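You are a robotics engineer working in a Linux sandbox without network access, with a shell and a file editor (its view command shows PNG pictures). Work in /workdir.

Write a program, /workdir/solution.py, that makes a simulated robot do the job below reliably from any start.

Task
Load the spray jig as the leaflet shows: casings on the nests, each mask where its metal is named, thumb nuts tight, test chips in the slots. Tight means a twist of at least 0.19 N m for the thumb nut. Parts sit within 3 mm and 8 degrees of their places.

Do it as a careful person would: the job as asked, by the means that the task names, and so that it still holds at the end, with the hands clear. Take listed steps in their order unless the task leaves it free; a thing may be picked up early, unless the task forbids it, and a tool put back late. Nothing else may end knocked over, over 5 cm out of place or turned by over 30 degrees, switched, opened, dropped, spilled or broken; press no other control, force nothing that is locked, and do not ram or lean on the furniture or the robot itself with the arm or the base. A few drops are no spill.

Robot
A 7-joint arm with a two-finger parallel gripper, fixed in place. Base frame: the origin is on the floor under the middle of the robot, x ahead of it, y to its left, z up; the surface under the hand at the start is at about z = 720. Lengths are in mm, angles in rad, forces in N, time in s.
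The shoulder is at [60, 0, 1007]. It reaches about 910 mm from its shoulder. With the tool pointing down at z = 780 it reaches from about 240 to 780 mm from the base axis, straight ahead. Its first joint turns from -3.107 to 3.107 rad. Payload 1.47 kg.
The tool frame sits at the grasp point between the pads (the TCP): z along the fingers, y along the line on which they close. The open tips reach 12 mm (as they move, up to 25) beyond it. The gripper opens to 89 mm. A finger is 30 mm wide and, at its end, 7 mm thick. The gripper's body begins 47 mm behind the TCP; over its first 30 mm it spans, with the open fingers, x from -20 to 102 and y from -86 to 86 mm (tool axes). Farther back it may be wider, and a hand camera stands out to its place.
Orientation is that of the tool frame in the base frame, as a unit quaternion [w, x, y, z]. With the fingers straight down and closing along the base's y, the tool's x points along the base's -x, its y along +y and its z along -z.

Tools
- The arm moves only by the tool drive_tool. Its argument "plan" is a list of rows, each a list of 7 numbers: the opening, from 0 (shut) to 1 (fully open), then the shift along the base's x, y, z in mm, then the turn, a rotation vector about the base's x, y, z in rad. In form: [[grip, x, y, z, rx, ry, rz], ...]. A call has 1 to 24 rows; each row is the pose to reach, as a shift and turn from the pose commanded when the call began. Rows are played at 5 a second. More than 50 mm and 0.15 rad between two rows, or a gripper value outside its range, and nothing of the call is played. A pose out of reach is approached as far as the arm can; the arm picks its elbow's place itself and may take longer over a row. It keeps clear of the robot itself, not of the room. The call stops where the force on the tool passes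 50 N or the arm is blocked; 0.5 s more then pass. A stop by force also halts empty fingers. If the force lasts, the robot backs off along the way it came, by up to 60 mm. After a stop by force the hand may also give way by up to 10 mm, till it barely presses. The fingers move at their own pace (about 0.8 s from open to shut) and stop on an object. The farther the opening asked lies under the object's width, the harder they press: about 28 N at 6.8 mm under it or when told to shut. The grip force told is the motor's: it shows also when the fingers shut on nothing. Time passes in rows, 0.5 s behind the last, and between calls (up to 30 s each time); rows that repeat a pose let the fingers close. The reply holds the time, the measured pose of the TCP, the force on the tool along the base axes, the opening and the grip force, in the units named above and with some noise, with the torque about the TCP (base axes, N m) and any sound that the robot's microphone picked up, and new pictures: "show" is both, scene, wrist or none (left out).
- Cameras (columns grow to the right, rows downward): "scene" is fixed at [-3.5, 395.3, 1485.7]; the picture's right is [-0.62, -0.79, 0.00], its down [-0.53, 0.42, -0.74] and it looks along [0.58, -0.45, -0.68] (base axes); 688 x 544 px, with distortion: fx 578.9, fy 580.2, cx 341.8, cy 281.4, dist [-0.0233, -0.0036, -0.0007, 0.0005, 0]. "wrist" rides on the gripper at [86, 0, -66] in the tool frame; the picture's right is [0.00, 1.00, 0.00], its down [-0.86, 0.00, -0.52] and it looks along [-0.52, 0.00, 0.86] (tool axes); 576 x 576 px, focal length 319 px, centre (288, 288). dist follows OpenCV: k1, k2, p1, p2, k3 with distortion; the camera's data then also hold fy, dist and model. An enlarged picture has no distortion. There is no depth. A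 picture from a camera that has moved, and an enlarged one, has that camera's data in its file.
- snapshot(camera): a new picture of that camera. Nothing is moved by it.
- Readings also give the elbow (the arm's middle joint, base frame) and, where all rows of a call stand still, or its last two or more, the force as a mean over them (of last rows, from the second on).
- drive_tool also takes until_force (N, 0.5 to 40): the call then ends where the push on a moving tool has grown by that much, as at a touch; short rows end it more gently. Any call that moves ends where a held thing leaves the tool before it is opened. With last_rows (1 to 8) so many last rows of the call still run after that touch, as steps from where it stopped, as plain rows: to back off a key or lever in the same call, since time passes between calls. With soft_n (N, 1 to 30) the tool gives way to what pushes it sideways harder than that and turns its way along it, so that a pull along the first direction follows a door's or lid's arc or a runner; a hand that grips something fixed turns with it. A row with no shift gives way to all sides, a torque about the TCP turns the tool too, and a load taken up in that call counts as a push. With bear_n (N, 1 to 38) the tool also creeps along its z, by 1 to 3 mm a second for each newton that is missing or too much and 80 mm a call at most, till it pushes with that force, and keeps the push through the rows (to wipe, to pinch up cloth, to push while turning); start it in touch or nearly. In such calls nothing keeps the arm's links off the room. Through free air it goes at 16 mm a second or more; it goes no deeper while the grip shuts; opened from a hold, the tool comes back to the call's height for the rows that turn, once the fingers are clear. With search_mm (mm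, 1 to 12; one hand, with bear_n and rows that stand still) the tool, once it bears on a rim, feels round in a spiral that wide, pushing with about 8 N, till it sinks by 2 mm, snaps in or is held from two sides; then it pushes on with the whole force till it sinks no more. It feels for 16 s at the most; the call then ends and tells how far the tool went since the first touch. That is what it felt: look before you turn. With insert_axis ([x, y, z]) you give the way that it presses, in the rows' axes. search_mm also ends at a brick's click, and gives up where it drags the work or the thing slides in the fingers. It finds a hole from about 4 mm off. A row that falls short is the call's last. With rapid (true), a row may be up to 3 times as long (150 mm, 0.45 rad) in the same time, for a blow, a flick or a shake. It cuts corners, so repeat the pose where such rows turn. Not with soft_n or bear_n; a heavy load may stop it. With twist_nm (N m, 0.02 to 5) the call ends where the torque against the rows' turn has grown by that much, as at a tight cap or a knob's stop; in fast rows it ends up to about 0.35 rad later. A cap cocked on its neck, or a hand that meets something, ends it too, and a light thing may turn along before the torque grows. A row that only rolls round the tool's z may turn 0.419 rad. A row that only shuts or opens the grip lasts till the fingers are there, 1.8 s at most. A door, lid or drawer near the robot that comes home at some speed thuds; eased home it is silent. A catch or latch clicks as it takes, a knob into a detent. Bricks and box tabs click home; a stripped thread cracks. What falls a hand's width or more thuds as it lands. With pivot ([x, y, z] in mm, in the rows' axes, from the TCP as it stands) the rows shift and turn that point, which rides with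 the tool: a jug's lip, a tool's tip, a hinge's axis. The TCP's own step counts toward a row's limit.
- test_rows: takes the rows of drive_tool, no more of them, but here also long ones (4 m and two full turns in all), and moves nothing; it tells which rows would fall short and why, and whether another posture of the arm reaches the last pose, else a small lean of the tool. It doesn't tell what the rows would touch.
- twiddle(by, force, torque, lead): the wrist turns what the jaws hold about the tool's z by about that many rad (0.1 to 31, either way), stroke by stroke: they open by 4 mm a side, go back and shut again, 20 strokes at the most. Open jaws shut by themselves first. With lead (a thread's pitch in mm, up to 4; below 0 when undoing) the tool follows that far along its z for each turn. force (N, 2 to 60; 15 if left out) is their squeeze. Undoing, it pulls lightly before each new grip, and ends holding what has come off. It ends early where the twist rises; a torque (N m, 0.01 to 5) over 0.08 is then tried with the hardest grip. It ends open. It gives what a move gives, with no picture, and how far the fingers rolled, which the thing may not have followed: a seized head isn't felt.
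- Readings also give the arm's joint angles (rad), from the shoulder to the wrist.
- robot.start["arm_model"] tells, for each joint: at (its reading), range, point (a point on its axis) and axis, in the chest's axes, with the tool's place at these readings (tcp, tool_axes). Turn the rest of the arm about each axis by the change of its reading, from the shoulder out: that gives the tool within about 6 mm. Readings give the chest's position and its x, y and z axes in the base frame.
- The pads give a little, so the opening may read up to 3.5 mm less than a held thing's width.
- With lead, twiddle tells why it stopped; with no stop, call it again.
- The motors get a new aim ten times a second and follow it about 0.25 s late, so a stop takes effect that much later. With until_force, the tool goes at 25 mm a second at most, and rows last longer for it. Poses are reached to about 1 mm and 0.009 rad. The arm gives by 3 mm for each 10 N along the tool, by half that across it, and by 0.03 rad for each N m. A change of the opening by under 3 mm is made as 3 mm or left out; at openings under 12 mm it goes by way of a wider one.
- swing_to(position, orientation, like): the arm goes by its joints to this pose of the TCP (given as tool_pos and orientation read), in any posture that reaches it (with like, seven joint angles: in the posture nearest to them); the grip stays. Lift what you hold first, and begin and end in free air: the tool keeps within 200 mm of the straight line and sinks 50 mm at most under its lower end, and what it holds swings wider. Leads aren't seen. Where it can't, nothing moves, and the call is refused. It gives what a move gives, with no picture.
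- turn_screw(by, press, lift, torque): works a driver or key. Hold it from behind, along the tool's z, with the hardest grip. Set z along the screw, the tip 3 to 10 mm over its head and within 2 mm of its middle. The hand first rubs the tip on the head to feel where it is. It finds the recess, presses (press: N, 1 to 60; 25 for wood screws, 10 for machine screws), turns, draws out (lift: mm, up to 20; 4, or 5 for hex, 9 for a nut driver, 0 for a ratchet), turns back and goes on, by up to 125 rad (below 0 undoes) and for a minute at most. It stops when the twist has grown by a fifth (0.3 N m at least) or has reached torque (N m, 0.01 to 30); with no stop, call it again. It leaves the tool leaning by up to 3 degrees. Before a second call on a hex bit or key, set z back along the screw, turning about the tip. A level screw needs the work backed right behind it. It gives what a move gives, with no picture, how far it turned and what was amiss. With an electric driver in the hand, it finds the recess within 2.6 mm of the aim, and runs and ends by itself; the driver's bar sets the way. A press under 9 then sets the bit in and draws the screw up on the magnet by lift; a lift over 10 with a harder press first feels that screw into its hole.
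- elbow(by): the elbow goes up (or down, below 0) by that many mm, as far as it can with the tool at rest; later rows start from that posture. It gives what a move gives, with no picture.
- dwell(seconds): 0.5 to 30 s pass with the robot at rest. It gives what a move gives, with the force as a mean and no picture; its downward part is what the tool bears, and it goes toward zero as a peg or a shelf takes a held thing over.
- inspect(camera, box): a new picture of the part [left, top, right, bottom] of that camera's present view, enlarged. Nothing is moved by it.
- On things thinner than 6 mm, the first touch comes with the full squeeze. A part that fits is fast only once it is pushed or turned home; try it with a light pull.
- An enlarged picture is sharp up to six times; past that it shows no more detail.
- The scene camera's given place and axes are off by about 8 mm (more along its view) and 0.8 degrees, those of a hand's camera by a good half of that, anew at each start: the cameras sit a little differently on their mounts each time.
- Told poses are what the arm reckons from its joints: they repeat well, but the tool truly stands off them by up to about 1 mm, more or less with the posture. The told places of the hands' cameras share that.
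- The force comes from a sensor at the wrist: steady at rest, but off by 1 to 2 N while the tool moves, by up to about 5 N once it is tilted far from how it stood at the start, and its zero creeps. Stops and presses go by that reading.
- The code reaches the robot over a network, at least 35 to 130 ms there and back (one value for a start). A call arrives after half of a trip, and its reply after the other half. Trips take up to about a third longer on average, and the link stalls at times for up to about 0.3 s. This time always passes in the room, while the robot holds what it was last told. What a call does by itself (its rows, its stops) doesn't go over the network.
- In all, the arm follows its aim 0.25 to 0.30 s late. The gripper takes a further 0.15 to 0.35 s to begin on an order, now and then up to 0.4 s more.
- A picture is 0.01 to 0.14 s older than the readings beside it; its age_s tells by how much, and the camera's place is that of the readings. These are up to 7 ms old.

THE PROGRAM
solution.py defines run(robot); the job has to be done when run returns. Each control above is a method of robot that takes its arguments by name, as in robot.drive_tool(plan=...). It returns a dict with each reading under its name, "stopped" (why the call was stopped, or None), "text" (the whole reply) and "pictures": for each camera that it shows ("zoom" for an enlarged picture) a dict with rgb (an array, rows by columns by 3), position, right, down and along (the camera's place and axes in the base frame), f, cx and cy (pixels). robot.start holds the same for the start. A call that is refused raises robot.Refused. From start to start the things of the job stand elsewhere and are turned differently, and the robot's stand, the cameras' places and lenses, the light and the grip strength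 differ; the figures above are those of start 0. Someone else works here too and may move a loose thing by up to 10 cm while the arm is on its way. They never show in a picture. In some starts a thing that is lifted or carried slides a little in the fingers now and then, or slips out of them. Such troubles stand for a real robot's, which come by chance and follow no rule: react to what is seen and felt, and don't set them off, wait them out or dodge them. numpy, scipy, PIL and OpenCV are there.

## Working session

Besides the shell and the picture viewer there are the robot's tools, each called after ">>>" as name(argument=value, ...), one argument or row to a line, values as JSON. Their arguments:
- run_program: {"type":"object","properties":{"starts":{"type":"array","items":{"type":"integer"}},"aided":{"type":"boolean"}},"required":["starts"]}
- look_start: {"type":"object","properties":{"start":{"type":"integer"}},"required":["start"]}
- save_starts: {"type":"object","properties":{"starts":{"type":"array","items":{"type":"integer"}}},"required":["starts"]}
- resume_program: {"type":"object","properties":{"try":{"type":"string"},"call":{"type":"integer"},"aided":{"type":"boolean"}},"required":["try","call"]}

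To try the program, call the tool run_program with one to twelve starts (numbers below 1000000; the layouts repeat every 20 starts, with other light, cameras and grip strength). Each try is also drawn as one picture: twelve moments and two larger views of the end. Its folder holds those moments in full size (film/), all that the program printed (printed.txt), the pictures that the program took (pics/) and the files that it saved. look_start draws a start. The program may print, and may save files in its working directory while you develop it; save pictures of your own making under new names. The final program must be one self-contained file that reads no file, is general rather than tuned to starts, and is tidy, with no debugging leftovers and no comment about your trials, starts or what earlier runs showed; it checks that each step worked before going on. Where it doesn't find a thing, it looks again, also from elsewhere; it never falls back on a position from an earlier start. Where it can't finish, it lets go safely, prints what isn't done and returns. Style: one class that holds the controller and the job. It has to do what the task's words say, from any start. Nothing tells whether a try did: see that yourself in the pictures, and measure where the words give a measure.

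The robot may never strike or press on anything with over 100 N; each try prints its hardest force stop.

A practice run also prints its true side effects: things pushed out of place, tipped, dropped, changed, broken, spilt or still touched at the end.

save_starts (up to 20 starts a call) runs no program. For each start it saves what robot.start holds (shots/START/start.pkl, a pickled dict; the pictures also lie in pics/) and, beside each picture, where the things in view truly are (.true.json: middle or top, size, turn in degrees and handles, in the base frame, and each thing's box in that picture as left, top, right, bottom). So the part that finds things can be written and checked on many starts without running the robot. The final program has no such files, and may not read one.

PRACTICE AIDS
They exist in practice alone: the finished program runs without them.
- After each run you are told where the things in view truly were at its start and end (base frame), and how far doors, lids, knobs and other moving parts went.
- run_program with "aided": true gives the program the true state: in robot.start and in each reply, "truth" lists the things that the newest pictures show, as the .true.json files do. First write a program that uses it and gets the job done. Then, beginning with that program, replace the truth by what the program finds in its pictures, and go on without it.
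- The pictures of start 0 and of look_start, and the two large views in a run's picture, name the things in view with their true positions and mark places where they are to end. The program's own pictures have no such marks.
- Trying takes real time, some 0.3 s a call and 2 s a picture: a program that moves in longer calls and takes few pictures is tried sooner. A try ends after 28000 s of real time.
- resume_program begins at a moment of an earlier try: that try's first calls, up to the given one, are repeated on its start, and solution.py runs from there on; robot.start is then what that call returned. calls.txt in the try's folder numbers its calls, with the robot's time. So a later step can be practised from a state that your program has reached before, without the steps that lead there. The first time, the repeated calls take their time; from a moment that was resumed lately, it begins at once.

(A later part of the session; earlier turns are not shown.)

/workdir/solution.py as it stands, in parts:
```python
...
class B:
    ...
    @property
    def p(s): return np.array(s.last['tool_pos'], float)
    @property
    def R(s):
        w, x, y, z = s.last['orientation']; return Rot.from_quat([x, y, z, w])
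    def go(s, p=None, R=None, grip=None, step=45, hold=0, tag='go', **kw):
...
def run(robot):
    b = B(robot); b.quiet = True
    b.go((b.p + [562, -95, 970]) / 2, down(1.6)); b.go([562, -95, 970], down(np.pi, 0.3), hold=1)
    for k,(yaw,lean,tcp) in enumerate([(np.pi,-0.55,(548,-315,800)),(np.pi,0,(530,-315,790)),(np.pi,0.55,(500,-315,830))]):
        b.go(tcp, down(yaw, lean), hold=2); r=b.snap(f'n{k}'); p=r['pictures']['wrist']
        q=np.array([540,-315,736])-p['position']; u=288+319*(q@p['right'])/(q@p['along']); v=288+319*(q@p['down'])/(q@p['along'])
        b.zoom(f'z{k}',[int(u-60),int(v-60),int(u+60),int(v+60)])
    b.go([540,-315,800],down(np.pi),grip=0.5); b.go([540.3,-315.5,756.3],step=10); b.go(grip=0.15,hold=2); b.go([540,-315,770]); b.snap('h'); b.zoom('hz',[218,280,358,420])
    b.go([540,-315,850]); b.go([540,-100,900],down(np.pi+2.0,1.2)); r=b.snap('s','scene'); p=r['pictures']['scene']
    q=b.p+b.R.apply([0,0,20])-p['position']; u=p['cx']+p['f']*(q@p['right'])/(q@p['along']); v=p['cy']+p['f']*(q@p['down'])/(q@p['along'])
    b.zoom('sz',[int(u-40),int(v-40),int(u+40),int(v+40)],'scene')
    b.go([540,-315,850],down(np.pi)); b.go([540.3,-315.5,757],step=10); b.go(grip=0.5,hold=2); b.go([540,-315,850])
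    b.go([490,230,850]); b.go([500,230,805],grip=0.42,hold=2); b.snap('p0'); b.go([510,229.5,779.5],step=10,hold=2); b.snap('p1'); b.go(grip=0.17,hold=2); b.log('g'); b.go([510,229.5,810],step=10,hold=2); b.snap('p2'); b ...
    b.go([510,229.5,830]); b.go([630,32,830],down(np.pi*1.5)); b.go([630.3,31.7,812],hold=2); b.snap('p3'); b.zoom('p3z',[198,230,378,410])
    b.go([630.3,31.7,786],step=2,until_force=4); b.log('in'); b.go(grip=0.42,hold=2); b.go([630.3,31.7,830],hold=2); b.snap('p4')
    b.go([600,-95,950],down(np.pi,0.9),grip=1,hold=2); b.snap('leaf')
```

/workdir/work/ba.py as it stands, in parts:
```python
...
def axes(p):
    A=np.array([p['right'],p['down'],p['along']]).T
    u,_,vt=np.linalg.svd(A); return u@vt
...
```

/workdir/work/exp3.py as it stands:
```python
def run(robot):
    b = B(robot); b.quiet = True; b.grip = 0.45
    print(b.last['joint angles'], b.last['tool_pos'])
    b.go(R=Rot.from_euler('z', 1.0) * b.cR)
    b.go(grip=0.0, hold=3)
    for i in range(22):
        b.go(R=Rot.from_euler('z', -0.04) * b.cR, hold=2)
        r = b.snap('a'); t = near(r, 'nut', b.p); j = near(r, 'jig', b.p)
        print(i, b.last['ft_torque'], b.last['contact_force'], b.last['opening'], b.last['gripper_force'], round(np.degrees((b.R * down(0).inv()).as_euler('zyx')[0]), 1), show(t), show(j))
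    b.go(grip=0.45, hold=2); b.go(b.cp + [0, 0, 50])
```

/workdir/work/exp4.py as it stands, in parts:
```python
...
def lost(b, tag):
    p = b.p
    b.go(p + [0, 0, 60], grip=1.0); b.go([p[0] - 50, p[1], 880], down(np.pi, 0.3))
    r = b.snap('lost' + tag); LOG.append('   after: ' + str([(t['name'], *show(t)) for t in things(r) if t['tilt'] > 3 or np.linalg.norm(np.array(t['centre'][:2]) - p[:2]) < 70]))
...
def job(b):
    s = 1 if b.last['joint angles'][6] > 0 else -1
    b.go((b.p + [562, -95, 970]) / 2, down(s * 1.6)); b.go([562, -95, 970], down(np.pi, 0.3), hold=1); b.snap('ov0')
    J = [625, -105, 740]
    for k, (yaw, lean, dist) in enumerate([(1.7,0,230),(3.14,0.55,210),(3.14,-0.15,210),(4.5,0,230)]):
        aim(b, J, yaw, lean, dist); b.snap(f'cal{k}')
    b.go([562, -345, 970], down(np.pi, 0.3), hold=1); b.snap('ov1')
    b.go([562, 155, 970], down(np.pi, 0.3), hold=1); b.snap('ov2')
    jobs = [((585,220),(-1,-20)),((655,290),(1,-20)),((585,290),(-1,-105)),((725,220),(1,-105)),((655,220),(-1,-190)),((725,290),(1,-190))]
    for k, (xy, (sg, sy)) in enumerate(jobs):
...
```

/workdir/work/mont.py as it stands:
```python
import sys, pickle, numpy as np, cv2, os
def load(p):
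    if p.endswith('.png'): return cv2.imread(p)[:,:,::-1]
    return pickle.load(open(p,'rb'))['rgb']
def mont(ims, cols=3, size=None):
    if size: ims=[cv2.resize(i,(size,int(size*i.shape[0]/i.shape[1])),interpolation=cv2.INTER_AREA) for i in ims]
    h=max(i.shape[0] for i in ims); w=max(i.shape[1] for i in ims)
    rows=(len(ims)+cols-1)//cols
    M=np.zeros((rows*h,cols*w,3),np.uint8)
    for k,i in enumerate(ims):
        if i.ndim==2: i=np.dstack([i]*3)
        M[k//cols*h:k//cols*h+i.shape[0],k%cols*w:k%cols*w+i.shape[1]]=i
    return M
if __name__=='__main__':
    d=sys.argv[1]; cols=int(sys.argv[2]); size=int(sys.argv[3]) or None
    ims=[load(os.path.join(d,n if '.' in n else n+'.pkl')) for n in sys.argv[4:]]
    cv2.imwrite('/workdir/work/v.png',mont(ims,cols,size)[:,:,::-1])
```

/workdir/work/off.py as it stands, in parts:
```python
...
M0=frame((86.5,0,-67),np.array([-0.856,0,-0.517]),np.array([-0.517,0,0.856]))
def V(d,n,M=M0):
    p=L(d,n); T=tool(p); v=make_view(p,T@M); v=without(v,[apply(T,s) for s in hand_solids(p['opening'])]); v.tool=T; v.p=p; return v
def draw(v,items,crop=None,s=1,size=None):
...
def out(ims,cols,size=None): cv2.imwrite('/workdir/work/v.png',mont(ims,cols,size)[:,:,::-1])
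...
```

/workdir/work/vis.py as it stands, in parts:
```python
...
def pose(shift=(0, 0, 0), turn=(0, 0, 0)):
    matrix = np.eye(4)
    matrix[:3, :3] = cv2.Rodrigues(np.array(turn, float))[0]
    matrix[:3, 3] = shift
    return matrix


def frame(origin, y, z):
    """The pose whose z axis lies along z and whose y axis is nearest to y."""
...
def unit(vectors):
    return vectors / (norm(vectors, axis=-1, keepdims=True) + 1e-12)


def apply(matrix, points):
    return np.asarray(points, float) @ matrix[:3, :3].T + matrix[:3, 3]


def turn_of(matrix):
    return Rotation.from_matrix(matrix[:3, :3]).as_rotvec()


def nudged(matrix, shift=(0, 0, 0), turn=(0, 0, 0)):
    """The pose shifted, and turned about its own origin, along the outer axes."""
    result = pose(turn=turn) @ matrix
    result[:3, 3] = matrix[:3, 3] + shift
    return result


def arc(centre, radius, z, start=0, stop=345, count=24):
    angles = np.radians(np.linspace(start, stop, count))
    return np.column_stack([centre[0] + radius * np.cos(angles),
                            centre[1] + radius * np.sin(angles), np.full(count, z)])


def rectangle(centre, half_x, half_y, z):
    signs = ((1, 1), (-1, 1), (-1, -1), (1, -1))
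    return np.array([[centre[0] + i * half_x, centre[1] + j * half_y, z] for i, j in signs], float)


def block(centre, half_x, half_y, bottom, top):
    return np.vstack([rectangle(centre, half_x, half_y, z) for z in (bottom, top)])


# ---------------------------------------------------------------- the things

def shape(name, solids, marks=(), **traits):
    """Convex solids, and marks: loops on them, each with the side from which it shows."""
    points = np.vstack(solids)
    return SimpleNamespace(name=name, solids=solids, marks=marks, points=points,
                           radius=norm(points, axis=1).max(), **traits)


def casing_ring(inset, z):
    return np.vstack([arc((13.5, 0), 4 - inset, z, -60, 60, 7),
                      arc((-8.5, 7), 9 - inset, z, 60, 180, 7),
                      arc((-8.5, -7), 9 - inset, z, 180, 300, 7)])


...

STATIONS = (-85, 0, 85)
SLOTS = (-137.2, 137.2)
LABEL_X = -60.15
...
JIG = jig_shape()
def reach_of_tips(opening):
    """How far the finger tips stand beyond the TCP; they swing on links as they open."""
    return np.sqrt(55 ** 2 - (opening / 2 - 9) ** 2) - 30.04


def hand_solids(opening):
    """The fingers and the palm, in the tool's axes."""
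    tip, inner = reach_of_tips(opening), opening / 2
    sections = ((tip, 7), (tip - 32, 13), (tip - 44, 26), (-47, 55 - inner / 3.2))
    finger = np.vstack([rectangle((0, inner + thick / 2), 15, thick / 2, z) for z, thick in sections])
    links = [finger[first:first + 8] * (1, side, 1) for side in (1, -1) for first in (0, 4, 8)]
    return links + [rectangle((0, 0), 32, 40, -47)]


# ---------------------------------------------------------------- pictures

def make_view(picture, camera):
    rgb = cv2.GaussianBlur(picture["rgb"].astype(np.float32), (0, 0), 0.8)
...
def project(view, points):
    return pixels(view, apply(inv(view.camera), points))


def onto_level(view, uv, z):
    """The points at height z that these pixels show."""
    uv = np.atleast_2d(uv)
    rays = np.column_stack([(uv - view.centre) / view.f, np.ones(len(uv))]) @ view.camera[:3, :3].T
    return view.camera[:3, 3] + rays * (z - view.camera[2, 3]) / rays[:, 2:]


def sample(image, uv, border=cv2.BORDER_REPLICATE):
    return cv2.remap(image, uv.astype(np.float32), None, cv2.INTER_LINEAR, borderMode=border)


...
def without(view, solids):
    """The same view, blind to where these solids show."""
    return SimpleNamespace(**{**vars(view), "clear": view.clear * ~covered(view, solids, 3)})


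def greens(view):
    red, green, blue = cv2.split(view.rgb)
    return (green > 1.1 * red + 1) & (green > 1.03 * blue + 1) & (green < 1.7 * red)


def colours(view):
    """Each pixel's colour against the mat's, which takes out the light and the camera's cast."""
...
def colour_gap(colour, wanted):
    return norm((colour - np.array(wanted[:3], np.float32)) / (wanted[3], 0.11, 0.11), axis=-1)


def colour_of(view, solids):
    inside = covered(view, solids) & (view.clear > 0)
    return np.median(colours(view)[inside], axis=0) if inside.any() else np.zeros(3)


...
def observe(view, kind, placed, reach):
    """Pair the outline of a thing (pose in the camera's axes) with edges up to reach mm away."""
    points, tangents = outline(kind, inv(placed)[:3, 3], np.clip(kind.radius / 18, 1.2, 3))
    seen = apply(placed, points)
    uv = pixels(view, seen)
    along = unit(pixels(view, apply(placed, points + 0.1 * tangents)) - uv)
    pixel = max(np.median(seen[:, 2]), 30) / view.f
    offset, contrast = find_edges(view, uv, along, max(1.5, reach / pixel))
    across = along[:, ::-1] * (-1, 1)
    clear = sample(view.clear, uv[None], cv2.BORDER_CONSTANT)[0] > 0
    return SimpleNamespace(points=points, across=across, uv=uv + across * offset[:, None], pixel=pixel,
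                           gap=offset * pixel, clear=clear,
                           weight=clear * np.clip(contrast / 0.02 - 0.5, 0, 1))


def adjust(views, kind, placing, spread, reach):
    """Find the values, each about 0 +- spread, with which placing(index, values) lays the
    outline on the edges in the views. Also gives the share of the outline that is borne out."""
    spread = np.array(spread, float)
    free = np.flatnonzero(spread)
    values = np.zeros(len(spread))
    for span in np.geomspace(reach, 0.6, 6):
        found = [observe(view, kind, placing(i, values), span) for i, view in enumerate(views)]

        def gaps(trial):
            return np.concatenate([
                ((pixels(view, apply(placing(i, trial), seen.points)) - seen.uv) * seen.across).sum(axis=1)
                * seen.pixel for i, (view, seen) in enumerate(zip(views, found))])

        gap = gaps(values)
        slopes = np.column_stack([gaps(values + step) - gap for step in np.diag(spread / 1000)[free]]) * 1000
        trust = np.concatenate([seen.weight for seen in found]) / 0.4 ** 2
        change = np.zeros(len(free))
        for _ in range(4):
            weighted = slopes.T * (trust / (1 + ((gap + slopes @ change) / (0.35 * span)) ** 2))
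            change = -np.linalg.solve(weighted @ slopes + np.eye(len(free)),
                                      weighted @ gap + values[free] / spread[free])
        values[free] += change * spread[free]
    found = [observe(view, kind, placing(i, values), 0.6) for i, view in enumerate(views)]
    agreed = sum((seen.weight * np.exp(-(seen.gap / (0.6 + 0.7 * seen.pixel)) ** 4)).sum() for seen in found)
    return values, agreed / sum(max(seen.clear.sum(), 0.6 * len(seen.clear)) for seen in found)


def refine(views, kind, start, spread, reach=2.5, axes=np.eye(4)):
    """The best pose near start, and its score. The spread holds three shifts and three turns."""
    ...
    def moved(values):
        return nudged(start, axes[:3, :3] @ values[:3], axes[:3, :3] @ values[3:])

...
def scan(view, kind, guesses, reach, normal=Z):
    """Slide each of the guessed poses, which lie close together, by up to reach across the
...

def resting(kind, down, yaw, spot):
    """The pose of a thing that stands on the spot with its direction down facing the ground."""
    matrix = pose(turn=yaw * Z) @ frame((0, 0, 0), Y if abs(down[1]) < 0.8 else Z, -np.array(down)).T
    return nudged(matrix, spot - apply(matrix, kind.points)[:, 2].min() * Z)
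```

>>> run_program(
  starts=[0],
)

```text
start 0: the program ran to its end; ended at 58 s after 45 calls; force stops 0; side effects: none; picture: runs/009_start0/film.png
truly, at the start (base frame, mm): white casing middle [725.0, 290.0, 735.0], turned -82.0 degrees; white casing middle [725.0, 220.0, 735.0], turned -100.0 degrees; white casing middle [655.0, 290.0, 735.0], turned -87.0 degrees; white casing middle [655.0, 220.0, 735.0], turned 82.0 degrees; white casing middle [585.0, 290.0, 735.0], turned 95.0 degrees; white casing middle [585.0, 220.0, 735.0], turned 86.0 degrees; brass spray mask middle [665.0, -402.0, 739.0], turned -88.0 degrees; steel spray mask middle [665.0, -487.0, 739.0], turned -92.0 degrees; copper spray mask middle [665.0, -317.0, 739.0], turned -89.0 degrees; test chip middle [510.0, 280.0, 751.0], turned -90.0 degrees; test chip middle [510.0, 230.0, 751.0], turned -90.0 degrees; thumb nut middle [540.0, -315.0, 736.0], turned -90.0 degrees; thumb nut middle [540.0, -377.0, 736.0], turned -90.0 degrees; thumb nut middle [540.0, -439.0, 736.0], turned -90.0 degrees
truly, at the end (base frame, mm): white casing middle [725.0, 290.0, 735.0], turned -82.0 degrees; white casing middle [725.0, 220.0, 735.0], turned -100.0 degrees; white casing middle [655.0, 290.0, 735.0], turned -87.0 degrees; white casing middle [655.0, 220.0, 735.0], turned 82.0 degrees; white casing middle [585.0, 290.0, 735.0], turned 95.0 degrees; white casing middle [585.0, 220.0, 735.0], turned 86.0 degrees; brass spray mask middle [665.0, -402.0, 739.0], turned -88.0 degrees; steel spray mask middle [665.0, -487.0, 739.0], turned -92.0 degrees; copper spray mask middle [665.0, -317.0, 739.0], turned -89.0 degrees; test chip middle [510.0, 280.0, 751.0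], turned -90.0 degrees; test chip middle [630.0, 32.0, 760.0], turned 0.0 degrees; thumb nut middle [540.0, -316.0, 736.0], turned -90.0 degrees; thumb nut middle [540.0, -377.0, 736.0], turned -90.0 degrees; thumb nut middle [540.0, -439.0, 736.0], turned -90.0 degrees; spray jig middle [625.0, -105.0, 747.0], turned -90.0 degrees; spray jig board middle [625.0, -95.0, 733.0], turned -90.0 degrees
g [509.9 229.3 779.8]  F [-0.3, 0.1, 0.0] op 24.1 22.8 t 40.8 
go [630.1  31.5 789. ] e [-0.2 -0.2  3. ] [-2.83  0.    2.83] F [-0.1, -0.2, 0.6] op 24.1 22.9 t 51.3 stopped in row 13: the force on the tool changed by as much as was ask
in [630.1  31.5 789. ]  F [-0.1, -0.2, 0.6] op 24.1 22.9 t 51.3 stopped in row 13: the force on the tool changed by as much as was ask
```

```bash
cd /workdir && python3 - <<'E'
import sys; sys.path.insert(0,'/workdir/work')
from mont import *
ims=[(255*(load('/workdir/runs/009_start0/'+n+'.pkl')/255.)**0.6).astype('u1') for n in 'z0 z1 hz sz p0 p1 p2z p3 p3z leaf'.split()]
cv2.imwrite('/workdir/work/v.png',mont(ims,5,384)[:,:,::-1]); print([i.shape for i in ims])
E
```

```text
[(576, 576, 3), (576, 576, 3), (576, 576, 3), (541, 688, 3), (576, 576, 3), (576, 576, 3), (576, 576, 3), (576, 576, 3), (576, 576, 3), (576, 576, 3)]
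```

View /workdir/work/v.png

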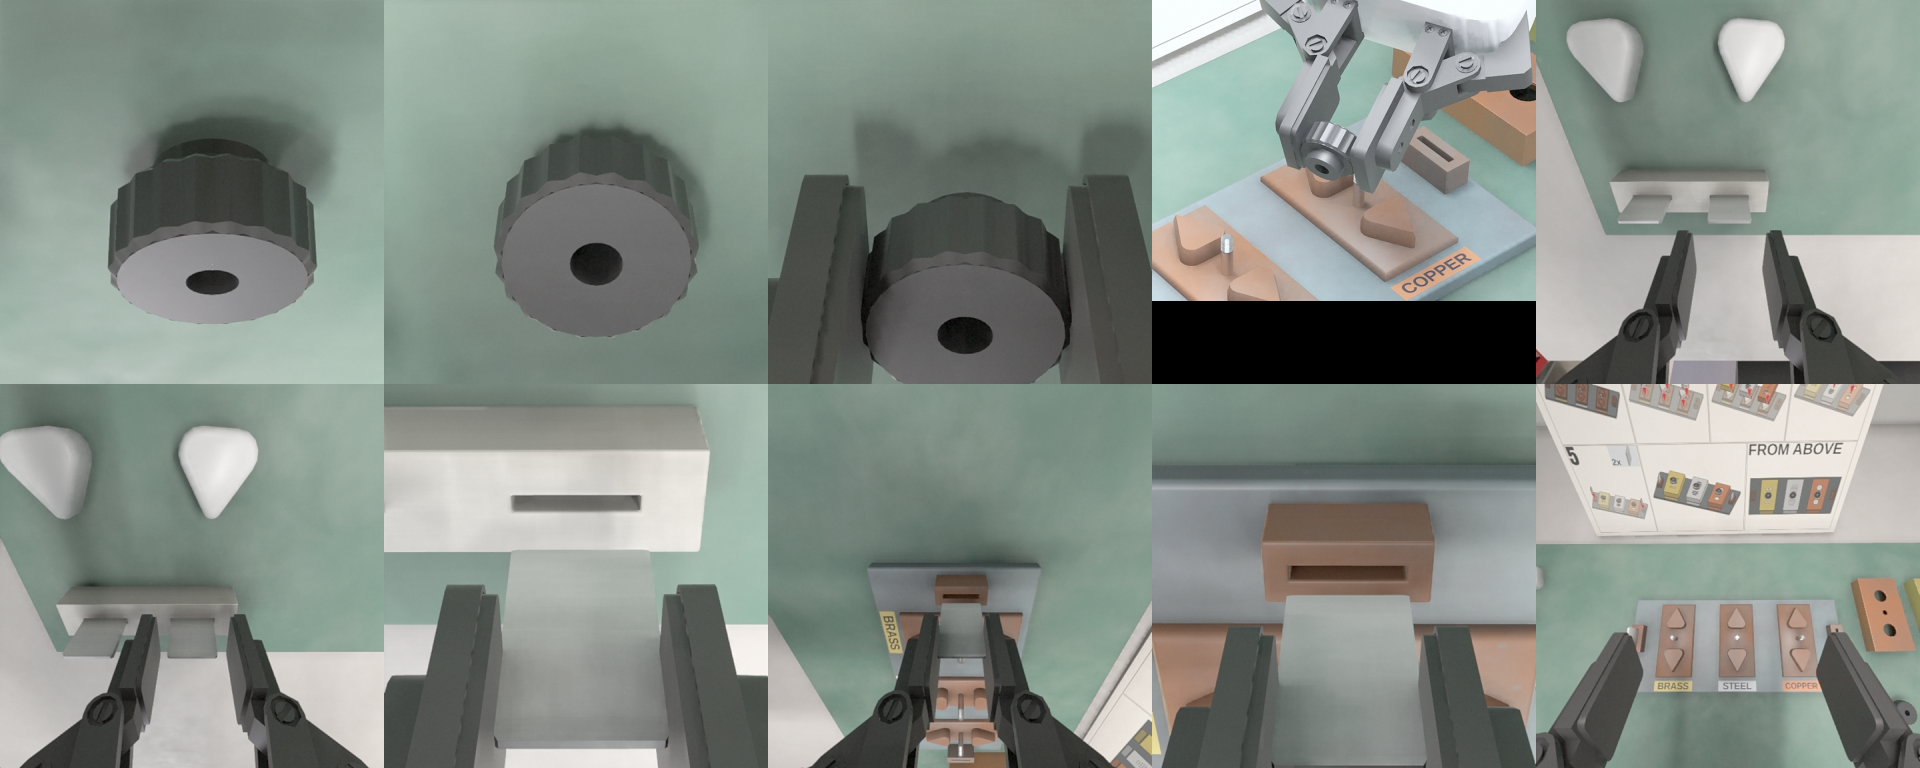

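```bash
cd /workdir && cat > work/t4.py <<'E'
from off import *
from scipy.optimize import minimize
m=[-0.6015,-0.2173,9.19,-0.0005,-0.00384,0.0012]; M=pose(m[:3])@M0@pose(turn=m[3:])
d='runs/009_start0'
vs=[V(d,n,M) for n in ('z0','z1','z2')]
def nut(r,z0,z1,rt,rc,rh): return shape('n',[np.vstack([arc((0,0),a,b) for a,b in ((rc,-8),(r,z0),(r,z1),(rt,8))])],[(arc((0,0),rh,8),Z),(arc((0,0),rt,8),Z)])
Ts=[pose((540,-315.5,736))]*3
g=np.array([12.8,-3.5,7,12,8.5,3.2])
def cost(g):
    k=nut(*g); c=0
    for v,T in zip(vs,Ts):
        o=observe(v,k,inv(v.camera)@T,1.0); c+=np.mean(np.minimum(abs(o.gap),0.6))
    return c
for it in range(5):
    Ts=[refine([v],nut(*g),T,(3,3,0.3,0,0,0),2)[0] for v,T in zip(vs,Ts)]
    for i in range(6):
        c=[(cost(g+np.eye(6)[i]*s),s) for s in np.arange(-1,1.01,0.1)]; g[i]+=min(c)[1]
    print(g,cost(g),[T[:3,3] for T in Ts])
ims=[draw(v,[(nut(*g),T)]) for v,T in zip(vs[:2],Ts)]
vs=[V(d,n,M) for n in ('p0','p1','p2')]; g=np.array([50,12,9.]); Ts=[pose((510,254.5,737),np.pi/2*Z)]*3
def nut(a,b,c): return shape('h',[block((0,0),a,b,-9,c)],[(rectangle((0,0),a,b,c),Z)])
for it in range(3):
    Ts=[refine([v],nut(*g),T,(3,3,0.2,0,0,.02),2)[0] for v,T in zip(vs,Ts)]
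    for i in range(3):
        c=[(cost(g+np.eye(3)[i]*s),s) for s in np.arange(-1.5,1.51,0.1)]; g[i]+=min(c)[1]
    print(g,cost(g),[T[:3,3] for T in Ts])
ims.append(draw(vs[2],[(nut(*g),Ts[2])]))
v=V(d,'leaf',M); print(onto_level(v,np.array([[92,228],[445,222]]),720))
out(ims,3)
E
python3 work/t4.py
```

```text
[12.  -3.6  6.6 11.9  8.4  3.3] 0.32459987921246647 [array([ 538.94, -315.9 ,  736.03]), array([ 539.73, -315.72,  735.87]), array([ 539.84, -315.48,  735.87])]
[12.  -3.6  6.8 11.9  8.3  3.3] 0.3080049855157491 [array([ 539.27, -315.89,  736.19]), array([ 539.86, -315.72,  736.05]), array([ 539.83, -315.49,  735.92])]
[12.  -3.5  6.8 11.9  8.2  3.3] 0.29520426938978067 [array([ 539.53, -315.89,  736.33]), array([ 539.95, -315.72,  736.17]), array([ 539.83, -315.49,  735.96])]
[12.  -3.5  6.8 11.9  8.2  3.3] 0.28561952970762433 [array([ 539.77, -315.87,  736.46]), array([ 540.02, -315.71,  736.26]), array([ 539.83, -315.49,  735.98])]
[12.  -3.4  6.8 11.9  8.2  3.3] 0.2831310581733289 [array([ 539.88, -315.88,  736.52]), array([ 540.07, -315.71,  736.33]), array([ 539.83, -315.49,  736.  ])]
[50. 12.  9.] 0.5575027606404601 [array([510.26, 254.8 , 737.01]), array([510.29, 254.66, 736.93]), array([510.34, 254.89, 736.86])]
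[50. 12.  9.] 0.5583968683561851 [array([510.26, 254.8 , 737.01]), array([510.26, 254.69, 736.89]), array([510.3, 254.9, 736.8])]
[50. 12.  9.] 0.5579866012856113 [array([510.26, 254.8 , 737.02]), array([510.24, 254.71, 736.86]), array([510.29, 254.9 , 736.78])]
[[ 810.04  141.7   720.  ]
 [ 816.42 -283.58  720.  ]]
```

View /workdir/work/v.png

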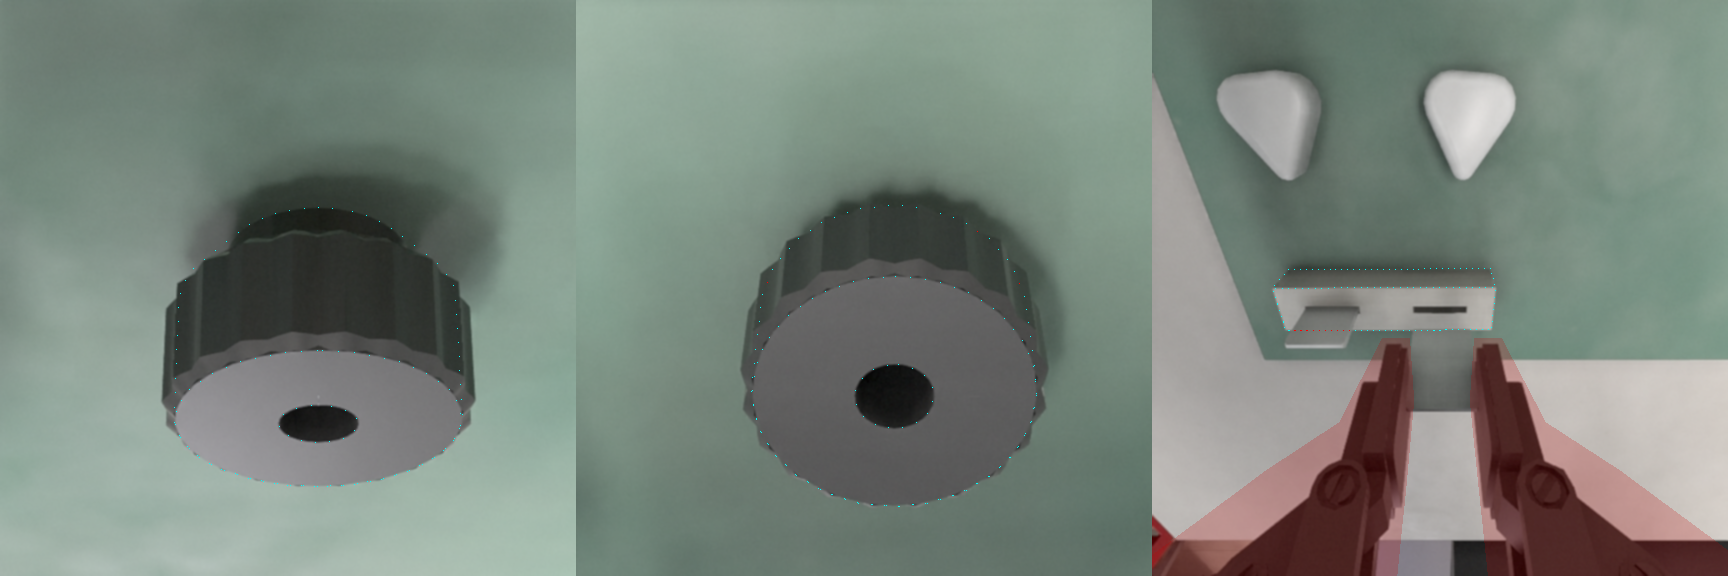

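```bash
cd /workdir && df -h . | tail -1; ls runs/009_start0/pics | head -8; head -5 runs/009_start0/calls.txt | cut -c1-200; python3 - <<'E'
s=open('work/vis.py').read()
a=s.index('def casing_ring'); b=s.index('STATIONS = ')
s=s[:a]+'''def grip(centre, heading, width, length):
    """The jaws close on centre along a level heading; the wall there is so long along z."""
    axis = np.array([np.cos(heading), np.sin(heading), 0])
    return SimpleNamespace(axis=axis, width=width, centre=np.array(centre, float),
                           wall=centre + np.linspace(-0.5, 0.5, 21)[:, None] * length * Z, length=length)


def casing_ring(inset, z):
    return np.vstack([arc((13.5, 0), 4 - inset, z, -60, 60, 7),
                      arc((-8.5, 7), 9 - inset, z, 60, 180, 7),
                      arc((-8.5, -7), 9 - inset, z, 180, 300, 7)])


def mask_shape(metal, colour):
    marks = [(rectangle((0, 0), 51.7, 26.85, 11), Z), (arc((0, 0), 3.6, 11), Z),
             (rectangle((0, 0), 49.5, 24.5, -11), -Z)]
    return shape(metal + " mask", [block((0, 0), 51.7, 26.85, -11, 11)], marks, colour=colour,
                 grips=[grip((0, 0, 2), np.pi / 2, 54, 17)], turns=spins(2), rests=[-Z, X, -X])


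def spins(count):
    return [pose(turn=2 * np.pi * i / count * Z) for i in range(count)]


# colour: logs of the brightness, of red to green and of blue to green, each against the mat's,
# and how far the brightness may stray. turns: those that leave the part looking the same.
# rests: the directions that may face the ground when it is set down, the right one first.
CASING = shape(
    "casing",
    [np.vstack([casing_ring(*level) for level in ((0, -7.5), (0, 3.35), (1, 6.25), (3.3, 7.5))])],
    [(casing_ring(2, -7.5), -Z)], colour=(0.45, 0.25, 0.12, 0.3),
    grips=[grip((-5.5, 1.8 * side, -2), -side * np.pi / 3, 30.1, 10) for side in (1, -1)]
    + [grip((0.3, -4.8 * side, -2), side * np.pi / 6, 35.5, 7) for side in (1, -1)]
    + [grip((-8.5, 0, -2), np.pi / 2, 32, 8)],
    turns=spins(1), rests=[-Z, -X, np.array([0.5, 0.866, 0]), np.array([0.5, -0.866, 0])])
MASKS = [mask_shape("copper", (0, 0.67, -0.17, 0.8)), mask_shape("brass", (0.1, 0.35, -0.45, 0.8)),
         mask_shape("steel", (0.1, 0.22, 0.13, 0.8))]
NUT = shape(
    "thumb nut",
    [np.vstack([arc((0, 0), *level) for level in ((8, -8), (12.7, -3), (12.7, 6.8), (11.9, 8))])],
    [(arc((0, 0), radius, z), np.sign(z) * Z) for radius, z in ((3.3, 8), (11.9, 8), (3.3, -8), (8, -8))],
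    colour=(-1.0, 0.24, 0.14, 0.5),
    grips=[grip((0, 0, 2), heading, 26, 10) for heading in np.arange(12) * np.pi / 12],
    turns=spins(24), rests=[-Z, *arc((0, 0), 1, 0)])
CHIP = shape(
    "test chip", [block((0, 0), 12, 1.5, -20, 20)], colour=(0.3, 0.24, 0.12, 0.5),
    grips=[grip((0, 0, z), 0, 24, 15) for z in (12, -12)],
    turns=[pose(turn=np.pi * axis) for axis in (0 * Z, Z, X, Y)], rests=[Y, -Y])
CHIP_HEAD = shape("test chip", [block((0, 0), 12, 1.5, -5, 20)])
HOLDER = shape("chip holder", [block((0, 0), 50, 12, -9, 9)], [(rectangle((0, 0), 50, 12, 9), Z)],
               colour=(0.4, 0.27, 0.09, 0.35), turns=spins(2))
STAGES = ([CASING], MASKS, [NUT], [CHIP])

'''+s[b:]
s=s.replace('''    return (green > 1.1 * red + 1) & (green > 1.03 * blue + 1) & (green < 1.7 * red)''','''    return (green ** 2 > 1.25 * red * blue) & (green > 1.05 * red + 2) & (green < 1.8 * red) & (green > blue)''')
s=s.replace("weight=clear * np.clip(contrast / 0.02 - 0.5, 0, 1))","weight=clear * np.clip(contrast / 0.03 - 0.6, 0, 1))")
s=s.replace("trust = np.concatenate([seen.weight for seen in found]) / 0.4 ** 2","trust = np.concatenate([seen.weight / (0.1 + 0.5 * seen.pixel) ** 2 for seen in found])")
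s=s.replace('''def hand_solids(opening):
    """The fingers and the palm, in the tool's axes."""
    tip, inner = reach_of_tips(opening), opening / 2
    sections = ((tip, 7), (tip - 32, 13), (tip - 44, 26), (-47, 55 - inner / 3.2))
    finger = np.vstack([rectangle((0, inner + thick / 2), 15, thick / 2, z) for z, thick in sections])
''','''def finger_sections(opening):
    """A finger's thickness from its tip to the palm, as (z, thickness) in the tool's axes."""
    tip = reach_of_tips(opening)
    return (tip, 7), (tip - 32, 13), (tip - 44, 26), (-47, 55 - opening / 6.4)


def hand_solids(opening):
    """The fingers and the palm, as far as they block the camera's view."""
    finger = np.vstack([rectangle((0, (opening + thick) / 2), 15, thick / 2, z)
                        for z, thick in finger_sections(opening)])
''')
s=s.replace('''

# ---------------------------------------------------------------- pictures''','''

def hand_points(opening):
    """Points all over the hand, its camera and the wrist, for keeping clear of things."""
    levels, thicknesses = np.array(finger_sections(opening))[::-1].T
    finger = np.vstack([
        lattice((-15, opening / 2, z), (15, opening / 2 + np.interp(z, levels, thicknesses), z), spacing)
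        for z, spacing in zip(levels[-1] - (0, 4, 10, 20, 32, 44, 56), (4, 4, 5, 5, 6, 8, 10))])
    body = [lattice((-21, -86, -77), (21, 86, -47), 16), lattice((30, -28, -77), (106, 28, -47), 16)]
    wrist = [arc((0, 0), 48, z, 0, 330, 12) for z in range(-250, -80, 30)]
    return np.vstack([finger, finger * (1, -1, 1), *body, *wrist])


def resting(kind, down, yaw, spot):
    """The pose of a thing that stands on the spot with its direction down facing the ground."""
    matrix = pose(turn=yaw * Z) @ frame((0, 0, 0), Y if abs(down[1]) < 0.8 else Z, -down).T
    return nudged(matrix, spot - apply(matrix, kind.points)[:, 2].min() * Z)


def yaws(kind, step=0.175):
    return np.arange(0, 2 * np.pi / len(kind.turns), step * (1 + (len(kind.turns) > 4)))


def misfit(kind, actual, wanted):
    """How far apart two poses of a thing are: the distance, and the least turn between them."""
    turns = [turn_of(inv(wanted @ turn) @ actual) for turn in kind.turns]
    turn = min(norm(turn[:2] if kind is NUT else turn) for turn in turns[:1 if kind is NUT else None])
    return norm(actual[:3, 3] - wanted[:3, 3]), np.arccos(actual[:3, 2] @ wanted[:3, 2] * 0.999999) if kind is NUT else turn


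# ---------------------------------------------------------------- pictures''')
s=s[:s.rindex('\n\ndef resting')]
s=s.replace('''

# ---------------------------------------------------------------- the things''','''

def lattice(low, high, spacing):
    """Points that fill the box between two corners."""
    sides = [np.linspace(a, b, int(np.ceil((b - a) / spacing)) + 1) for a, b in zip(low, high)]
    return np.array(list(product(*sides)))


def wrapped(angle):
    return (angle + np.pi) % (2 * np.pi) - np.pi


# ---------------------------------------------------------------- the things''')
a=s.index('def yaws'); b=s.index('# ---------------------------------------------------------------- pictures')
s=s[:a]+'''def yaws(kind, step=0.175):
    """Headings that together show every look of a thing that stands upright."""
    return [0] if kind is NUT else np.arange(0, 2 * np.pi / min(len(kind.turns), 2), step)


def all_ways(kind, spot):
    """Poses of a thing on the spot, lying every which way."""
    downs = [-Z, Z] + [down for z in np.sin(np.arange(-3, 4) * np.pi / 8)
                       for down in arc((0, 0), np.sqrt(1 - z * z), z, 0, 330, 12)[:1 if kind is NUT else None]]
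    return [resting(kind, down, yaw, spot) for down in downs for yaw in np.arange(24) * np.pi / 12]


def misfit(kind, actual, wanted):
    """How far apart two poses of a thing are: the distance, and the least turn between them."""
    if kind is NUT:
        turn = np.arccos(np.clip(actual[:3, 2] @ wanted[:3, 2], -1, 1))
    else:
        turn = min(norm(turn_of(inv(wanted @ same) @ actual)) for same in kind.turns)
    return norm(actual[:3, 3] - wanted[:3, 3]), turn


'''+s[b:]
open('work/vis.py','w').write(s)
E
cat > work/ctl.py <<'E'


# ---------------------------------------------------------------- the robot at work

FULL_OPENING = 89.0
ROOM_TO_GRIP = 10.0      # how much wider than a part the jaws open
WRIST_BACK = 247.0       # from the TCP to the middle of the wrist
WRIST_REACH = 700.0      # from the shoulder to the wrist
MAT_THICKNESS = 8.0
CELL = 2.0               # of the height map
TIGHT = 0.19             # N m
MOST_MISHAPS = 25


def heading_of(tool):
    """The level direction in which the hand's camera stands out."""
    return np.arctan2(tool[..., 0, 1], -tool[..., 1, 1])


def hand_pose(position, heading, lean):
    """Fingers down, then leaning so that the camera's side rises."""
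    out = np.array([np.cos(heading), np.sin(heading), 0])
    return frame(position, np.cross(out, Z), np.sin(lean) * out - np.cos(lean) * Z)


def solids_of(thing):
    return [apply(thing.pose, solid) for solid in thing.kind.solids]


def pose_of(seat):
    return seat.base.pose @ seat.offset if seat.base else seat.offset


def make_seat(kind, base, offset, depth=0.0):
    """A place for a part, on the jig or the holder, or (with no base) on the mat. The part is
    guided over the last depth mm of its way down."""
    return SimpleNamespace(kind=kind, base=base, offset=offset, depth=depth, done=False)


class JigLoader:
    """Finds the jig and the parts, and moves the parts onto it one by one.

    A step that goes wrong raises RuntimeError; the job then takes stock and tries again.
    """

    def __init__(self, robot):
        self.robot = robot
        self.reading = robot.start
        self.aim = self.tool
        self.opening = FULL_OPENING
        self.shoulder = np.array(robot.start["chest position"]) + 60 * X
        self.mount = inv(self.tool) @ self.told_camera(robot.start["pictures"]["wrist"])
        self.level = 720.0 + MAT_THICKNESS
        self.mat = None
        self.jig = self.holder = None
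        self.seats, self.holder_seats, self.parts = [], [], []
        self.held = None
        self.astray = None
        self.mishaps = 0
        self.random = np.random.default_rng(0)

    # ------------------------------------------------------------ the job

    def run(self):
        try:
            self.set_up()
            for kinds in STAGES:
                self.do_stage(kinds)
        except Exception as trouble:
            print("Giving up:", trouble)
        self.finish()

    def set_up(self):
        self.find_mat()
        self.find_jig()
        self.take_stock()

    def do_stage(self, kinds):
        while True:
            try:
                seats = [seat for seat in self.seats if seat.kind in kinds and not seat.done]
                if seats:
                    self.do_step(seats)
                elif self.stage_holds(kinds):
                    return
            except (RuntimeError, self.robot.Refused) as trouble:
                print("Trying again:", trouble)
                self.mishaps += 1
                if self.mishaps > MOST_MISHAPS:
                    raise
                self.astray = self.astray or SimpleNamespace(kind=None)

    def do_step(self, seats):
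        if self.astray:
            self.recover()
            return
        for seat in seats:
            if self.part_on(seat):
                self.screw_down(self.part_on(seat))
                return
        loose = [part for part in self.parts if part.kind in [seat.kind for seat in seats]
                 and part.seat not in self.seats]
        if not loose:
            raise RuntimeError(f"no {seats[0].kind.name} is in sight")
        part = min(loose, key=lambda part: norm(part.pose[:2, 3] - self.jig.pose[:2, 3])
                   + self.random.uniform(0, 5 * self.mishaps))
        plan = self.plan(part, [seat for seat in seats if seat.kind is part.kind])
        self.pick(part, plan)
        self.put(plan.seat, plan.turn)

    def part_on(self, seat):
        return next((part for part in self.parts if part.seat is seat), None)

    def stage_holds(self, kinds):
        """Check from above that every part of the stage still sits in its place."""
        if self.astray:
            self.recover()
        view = self.look_at(self.jig.pose[:3, 3], 250, lean=0.45)
        self.follow(self.jig, view)
        for part in self.parts:
            if part.kind in kinds and not self.sits(part, view):
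                self.lose(part, f"a {part.kind.name} is off its place")
        return True

    def lose(self, part, reason):
        """Forget a part, note where to look for it, and break off the present step."""
        if part.seat:
            part.seat.done = False
        self.parts = [other for other in self.parts if other is not part]
        self.astray = part
        raise RuntimeError(reason)

    def recover(self):
        self.free_hand()
        lost, self.astray = self.astray, None
        if not (lost.kind and self.search_near(lost.kind, lost.pose[:3, 3], 55)):
            self.take_stock()

    def free_hand(self):
        """Set down whatever is held, and get the open hand up and clear."""
        if self.held:
            self.set_aside()
        self.jaws(min(max(self.opening, self.reading["opening"] + 6), FULL_OPENING))
        self.move(nudged(self.aim, max(0, self.level + 95 - self.aim[2, 3]) * Z), 20)

    def finish(self):
        try:
            self.free_hand()
            if self.jig:
                self.travel(self.viewpoint(self.jig.pose[:3, 3], 330))
        except (RuntimeError, self.robot.Refused) as trouble:
            print("The hand could not be cleared:", trouble)
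        missing = [seat.kind.name for seat in self.seats if not seat.done]
        if missing or not self.seats:
            print("Not done:", ", ".join(missing) or "anything")
        else:
            print("The jig is loaded.")

    # ------------------------------------------------------------ moving

    @property
    def tool(self):
        w, x, y, z = self.reading["orientation"]
        return pose(self.reading["tool_pos"], Rotation.from_quat([x, y, z, w]).as_rotvec())

    def drive(self, poses, **options):
        """Play the poses as rows. Tells whether the tool got to the last of them."""
        for first in range(0, len(poses), 20):
            batch = poses[first:first + 20]
            rows = [[self.opening / FULL_OPENING, *(goal - self.aim)[:3, 3].tolist(),
                     *turn_of(goal @ inv(self.aim)).tolist()] for goal in batch]
            self.reading = self.robot.drive_tool(plan=rows, **options)
            miss, twist = (self.tool - batch[-1])[:3, 3], turn_of(self.tool @ inv(batch[-1]))
            arrived = not self.reading["stopped"] and norm(miss) < 5 and norm(twist) < 0.05
            self.aim = nudged(batch[-1], 0.25 * miss, 0.25 * twist) if arrived else self.tool
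            self.check_held()
            if not arrived:
                return False
        return True

    def check_held(self):
        if self.held and self.reading["opening"] < self.held.width - 5.5:
            part, inside, self.held = self.held.part, self.held.inside, None
            part.pose = self.tool @ inside
            self.lose(part, f"the {part.kind.name} slipped out of the fingers")

    def blend(self, start, goal):
        """The poses on the way to goal, by share; the wrist turns the way it has room for."""
        swing = wrapped(self.bearing(goal) - self.bearing(start))
        spin = wrapped(heading_of(goal) - heading_of(start))
        roll = self.reading["joint angles"][6] + wrapped(
            self.bearing(start) - self.bearing(self.aim) - heading_of(start) + heading_of(self.aim))
        if abs(spin) > 0.3:
            spin = min((spin + extra for extra in (0, 2 * np.pi, -2 * np.pi)),
                       key=lambda spin: abs(roll + swing - spin))
        tilt = turn_of(pose(turn=-spin * Z) @ goal @ inv(start))
        shift = (goal - start)[:3, 3]

        def at(share):
            return nudged(nudged(start, share * shift, share * tilt), turn=share * spin * Z)

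        return at, abs(spin) + norm(tilt)

    def bearing(self, tool):
        wrist = tool[..., :3, 3] - WRIST_BACK * tool[..., :3, 2]
        return np.arctan2(wrist[..., 1], wrist[..., 0] - self.shoulder[0])

    def rows_to(self, goal, step):
        at, turn = self.blend(self.aim, goal)
        count = int(max(norm((goal - self.aim)[:3, 3]) / step, turn / 0.135)) + 1
        return [at((row + 1) / count) for row in range(count)]

    def move(self, goal, step=40):
        if not self.drive(self.rows_to(goal, step) + [goal]):
            raise RuntimeError(self.reading["stopped"] or "the arm fell short of a pose")

    def feel_to(self, goal, step=2.0):
        """Move slowly till something is touched. Tells how far from the goal the tool ended."""
        self.drive(self.rows_to(goal, step), until_force=4)
        return norm((self.tool - goal)[:3, 3])

    def jaws(self, opening):
        self.opening = float(opening)
        self.drive([self.aim] * 2)

    def strain(self, tools):
        """How awkward tool poses are for the arm; infinite where it cannot take them."""
        wrist = tools[..., :3, 3] - WRIST_BACK * tools[..., :3, 2]
        stretch = norm(wrist - self.shoulder, axis=-1)
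        tilt = np.arccos(np.clip(-tools[..., 2, 2], -1, 1))
        roll = np.abs(wrapped(heading_of(tools) - self.bearing(tools)))
        cost = tilt * (1 + tilt) + 4 * np.abs(tools[..., 2, 1]) + 0.15 * roll ** 2
        cost += np.maximum(stretch - WRIST_REACH + 15, 0) / 50
        return np.where((stretch < WRIST_REACH) & (stretch > 280) & (roll < 2.6) & (tilt < 1.3), cost, np.inf)

    def height_map(self, margin, but=None):
        """A function that gives the top of whatever stands within margin of points."""
        corner = self.mat.min(axis=0)[:2] - 300
        top = np.full(((self.mat.max(axis=0)[:2] + 300 - corner) / CELL).astype(int)[::-1],
                      self.level - MAT_THICKNESS, np.float32)
        things = [thing for thing in (self.jig, self.holder, *self.parts) if thing and thing is not but]
        bodies = [apply(thing.pose, body) for thing in things
                  for body in thing.kind.solids + [loop for loop, _ in thing.kind.marks]]
        for body in [self.mat * (1, 1, 0) + self.level * Z] + sorted(bodies, key=lambda body: body[:, 2].max()):
            cells = ((body[:, :2] - corner) / CELL).round().astype(np.int32)
            cv2.fillConvexPoly(top, cv2.convexHull(cells), max(float(body[:, 2].max()), self.level))
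        # The leaflet leans away behind the mat.
        behind = corner[0] + CELL * np.arange(top.shape[1]) - self.mat[:, 0].max() - 15
        top = np.maximum(top, self.level + np.minimum(2.5 * behind, 160).astype(np.float32))
        size = 2 * round(margin / CELL) + 1
        top = cv2.dilate(top, cv2.getStructuringElement(cv2.MORPH_ELLIPSE, (size, size)))

        def height(points):
            cells = np.clip(((points[..., :2] - corner) / CELL + 0.5).astype(int), 0, np.array(top.shape[::-1]) - 1)
            return top[cells[..., 1], cells[..., 0]]

        return height

    def lowest(self, tool, cloud, height):
        """The least height of the TCP at which the cloud, given in the tool's axes, is clear."""
        points = apply(tool, cloud)
        return tool[2, 3] + (height(points) - points[:, 2]).max()

    def travel(self, goal):
        """Take the empty hand to a pose, well over everything on the way."""
        rows = self.rows_to(goal, 40)
        height, cloud = self.height_map(12), hand_points(self.opening)
        safe = max(self.lowest(row, cloud, height) for row in [self.aim] + rows) + 25
        for end in (self.aim, goal):
            if end[2, 3] < safe - 1:
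                self.move(nudged(end, (safe - end[2, 3]) * Z))
        self.move(goal)

    def carry(self, goal):
        """Take the held part to just over the goal, round tall things rather than over them."""
        height = self.height_map(6, but=self.held.part)
        points = self.held.part.kind.points
        cloud = np.vstack([hand_points(self.held.width),
                           apply(self.held.inside, lattice(points.min(axis=0), points.max(axis=0), 9))])
        start = self.aim
        at, _ = self.blend(start, goal)

        def leg(first, last):
            count = int(max(norm((last - first)[:2, 3]) / 9, 10 * norm(turn_of(last @ inv(first))))) + 2
            way, _ = self.blend(first, last)
            tools = [way(share) for share in np.linspace(0, 1, count)]
            z = max(self.lowest(tool, cloud, height) for tool in tools) + 10
            reachable = all(norm(nudged(tool, (z - tool[2, 3]) * Z)[:3] @ (0, 0, -WRIST_BACK, 1) - self.shoulder)
                            < WRIST_REACH + 3 for tool in tools[1:-1])
            drop = z + apply(last, cloud)[:, 2].min() - last[2, 3] - self.level
            cost = (norm((last - first)[:2, 3]) + 15) * (1 + (drop / 15) ** 2) + 1e6 * (not reachable)
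            return SimpleNamespace(end=last, z=z, cost=cost)

        def detours(middle, share):
            return [nudged(at(share), (middle - at(share))[:3, 3] + offset)
                    for radius in (55, 90, 130) for offset in arc((0, 0), radius, 0, 0, 315, 8)]

        routes = [[leg(start, goal)]]
        exits = sorted((leg(start, via) for via in detours(start, 0.1)), key=lambda way: way.cost)[:6]
        for last in sorted((SimpleNamespace(via=via, way=leg(via, goal)) for via in detours(goal, 1)),
                           key=lambda entry: entry.way.cost)[:6]:
            routes.append([leg(start, last.via), last.way])
            routes += [[first, leg(first.end, last.via), last.way] for first in exits]
        for way in min(routes, key=lambda route: sum(way.cost for way in route)):
            for end, step in ((self.aim, 12), (way.end, 28)):
                self.move(nudged(end, (way.z - end[2, 3]) * Z), step)
        self.move(nudged(goal, (self.lowest(goal, cloud, height) + 8 - goal[2, 3]) * Z), 12)

    # ------------------------------------------------------------ looking

    @staticmethod
    def told_camera(picture):
        return frame(picture["position"], np.array(picture["down"]), np.array(picture["along"]))

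    def look(self, box=None):
        """A picture from the hand, or an enlarged part of it; the hand itself is blanked out."""
        if box is None:
            picture = self.robot.snapshot(camera="wrist")["pictures"]["wrist"]
        else:
            picture = self.robot.inspect(camera="wrist", box=box)["pictures"]["zoom"]
        view = make_view(picture, self.tool @ self.mount)
        view.tool = self.tool
        return view if box else without(view, [apply(self.tool, solid) for solid in hand_solids(self.reading["opening"])])

    def viewpoint(self, point, distance, heading=0.0, lean=0.3):
        """The tool's pose for looking at a point, or the nearest to it within reach."""
        tool = hand_pose((0, 0, 0), heading, lean)
        gaze = (tool @ self.mount)[:3, :3] @ unit(np.array([0, -0.24, 1]))
        tool[:3, 3] = point - distance * gaze - (tool @ self.mount)[:3, 3]
        tool[2, 3] = max(tool[2, 3], self.level + 100)
        while norm(tool[:3] @ (0, 0, -WRIST_BACK, 1) - self.shoulder) > WRIST_REACH - 10:
            tool[:3, 3] += 5 * unit(self.shoulder - tool[:3, 3]) * (1, 1, 0)
        return tool

    def look_at(self, point, distance, heading=0.0, lean=0.3):
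        self.travel(self.viewpoint(point, distance, heading, lean))
        return self.look()

    def mat_in(self, views):
        """The corners of the rectangle round the mat's green in these views."""
        points = []
        for view in views:
            green = cv2.morphologyEx(greens(view) * view.clear, cv2.MORPH_OPEN, np.ones((5, 5), np.uint8))
            count, labels, stats, _ = cv2.connectedComponentsWithStats(green)
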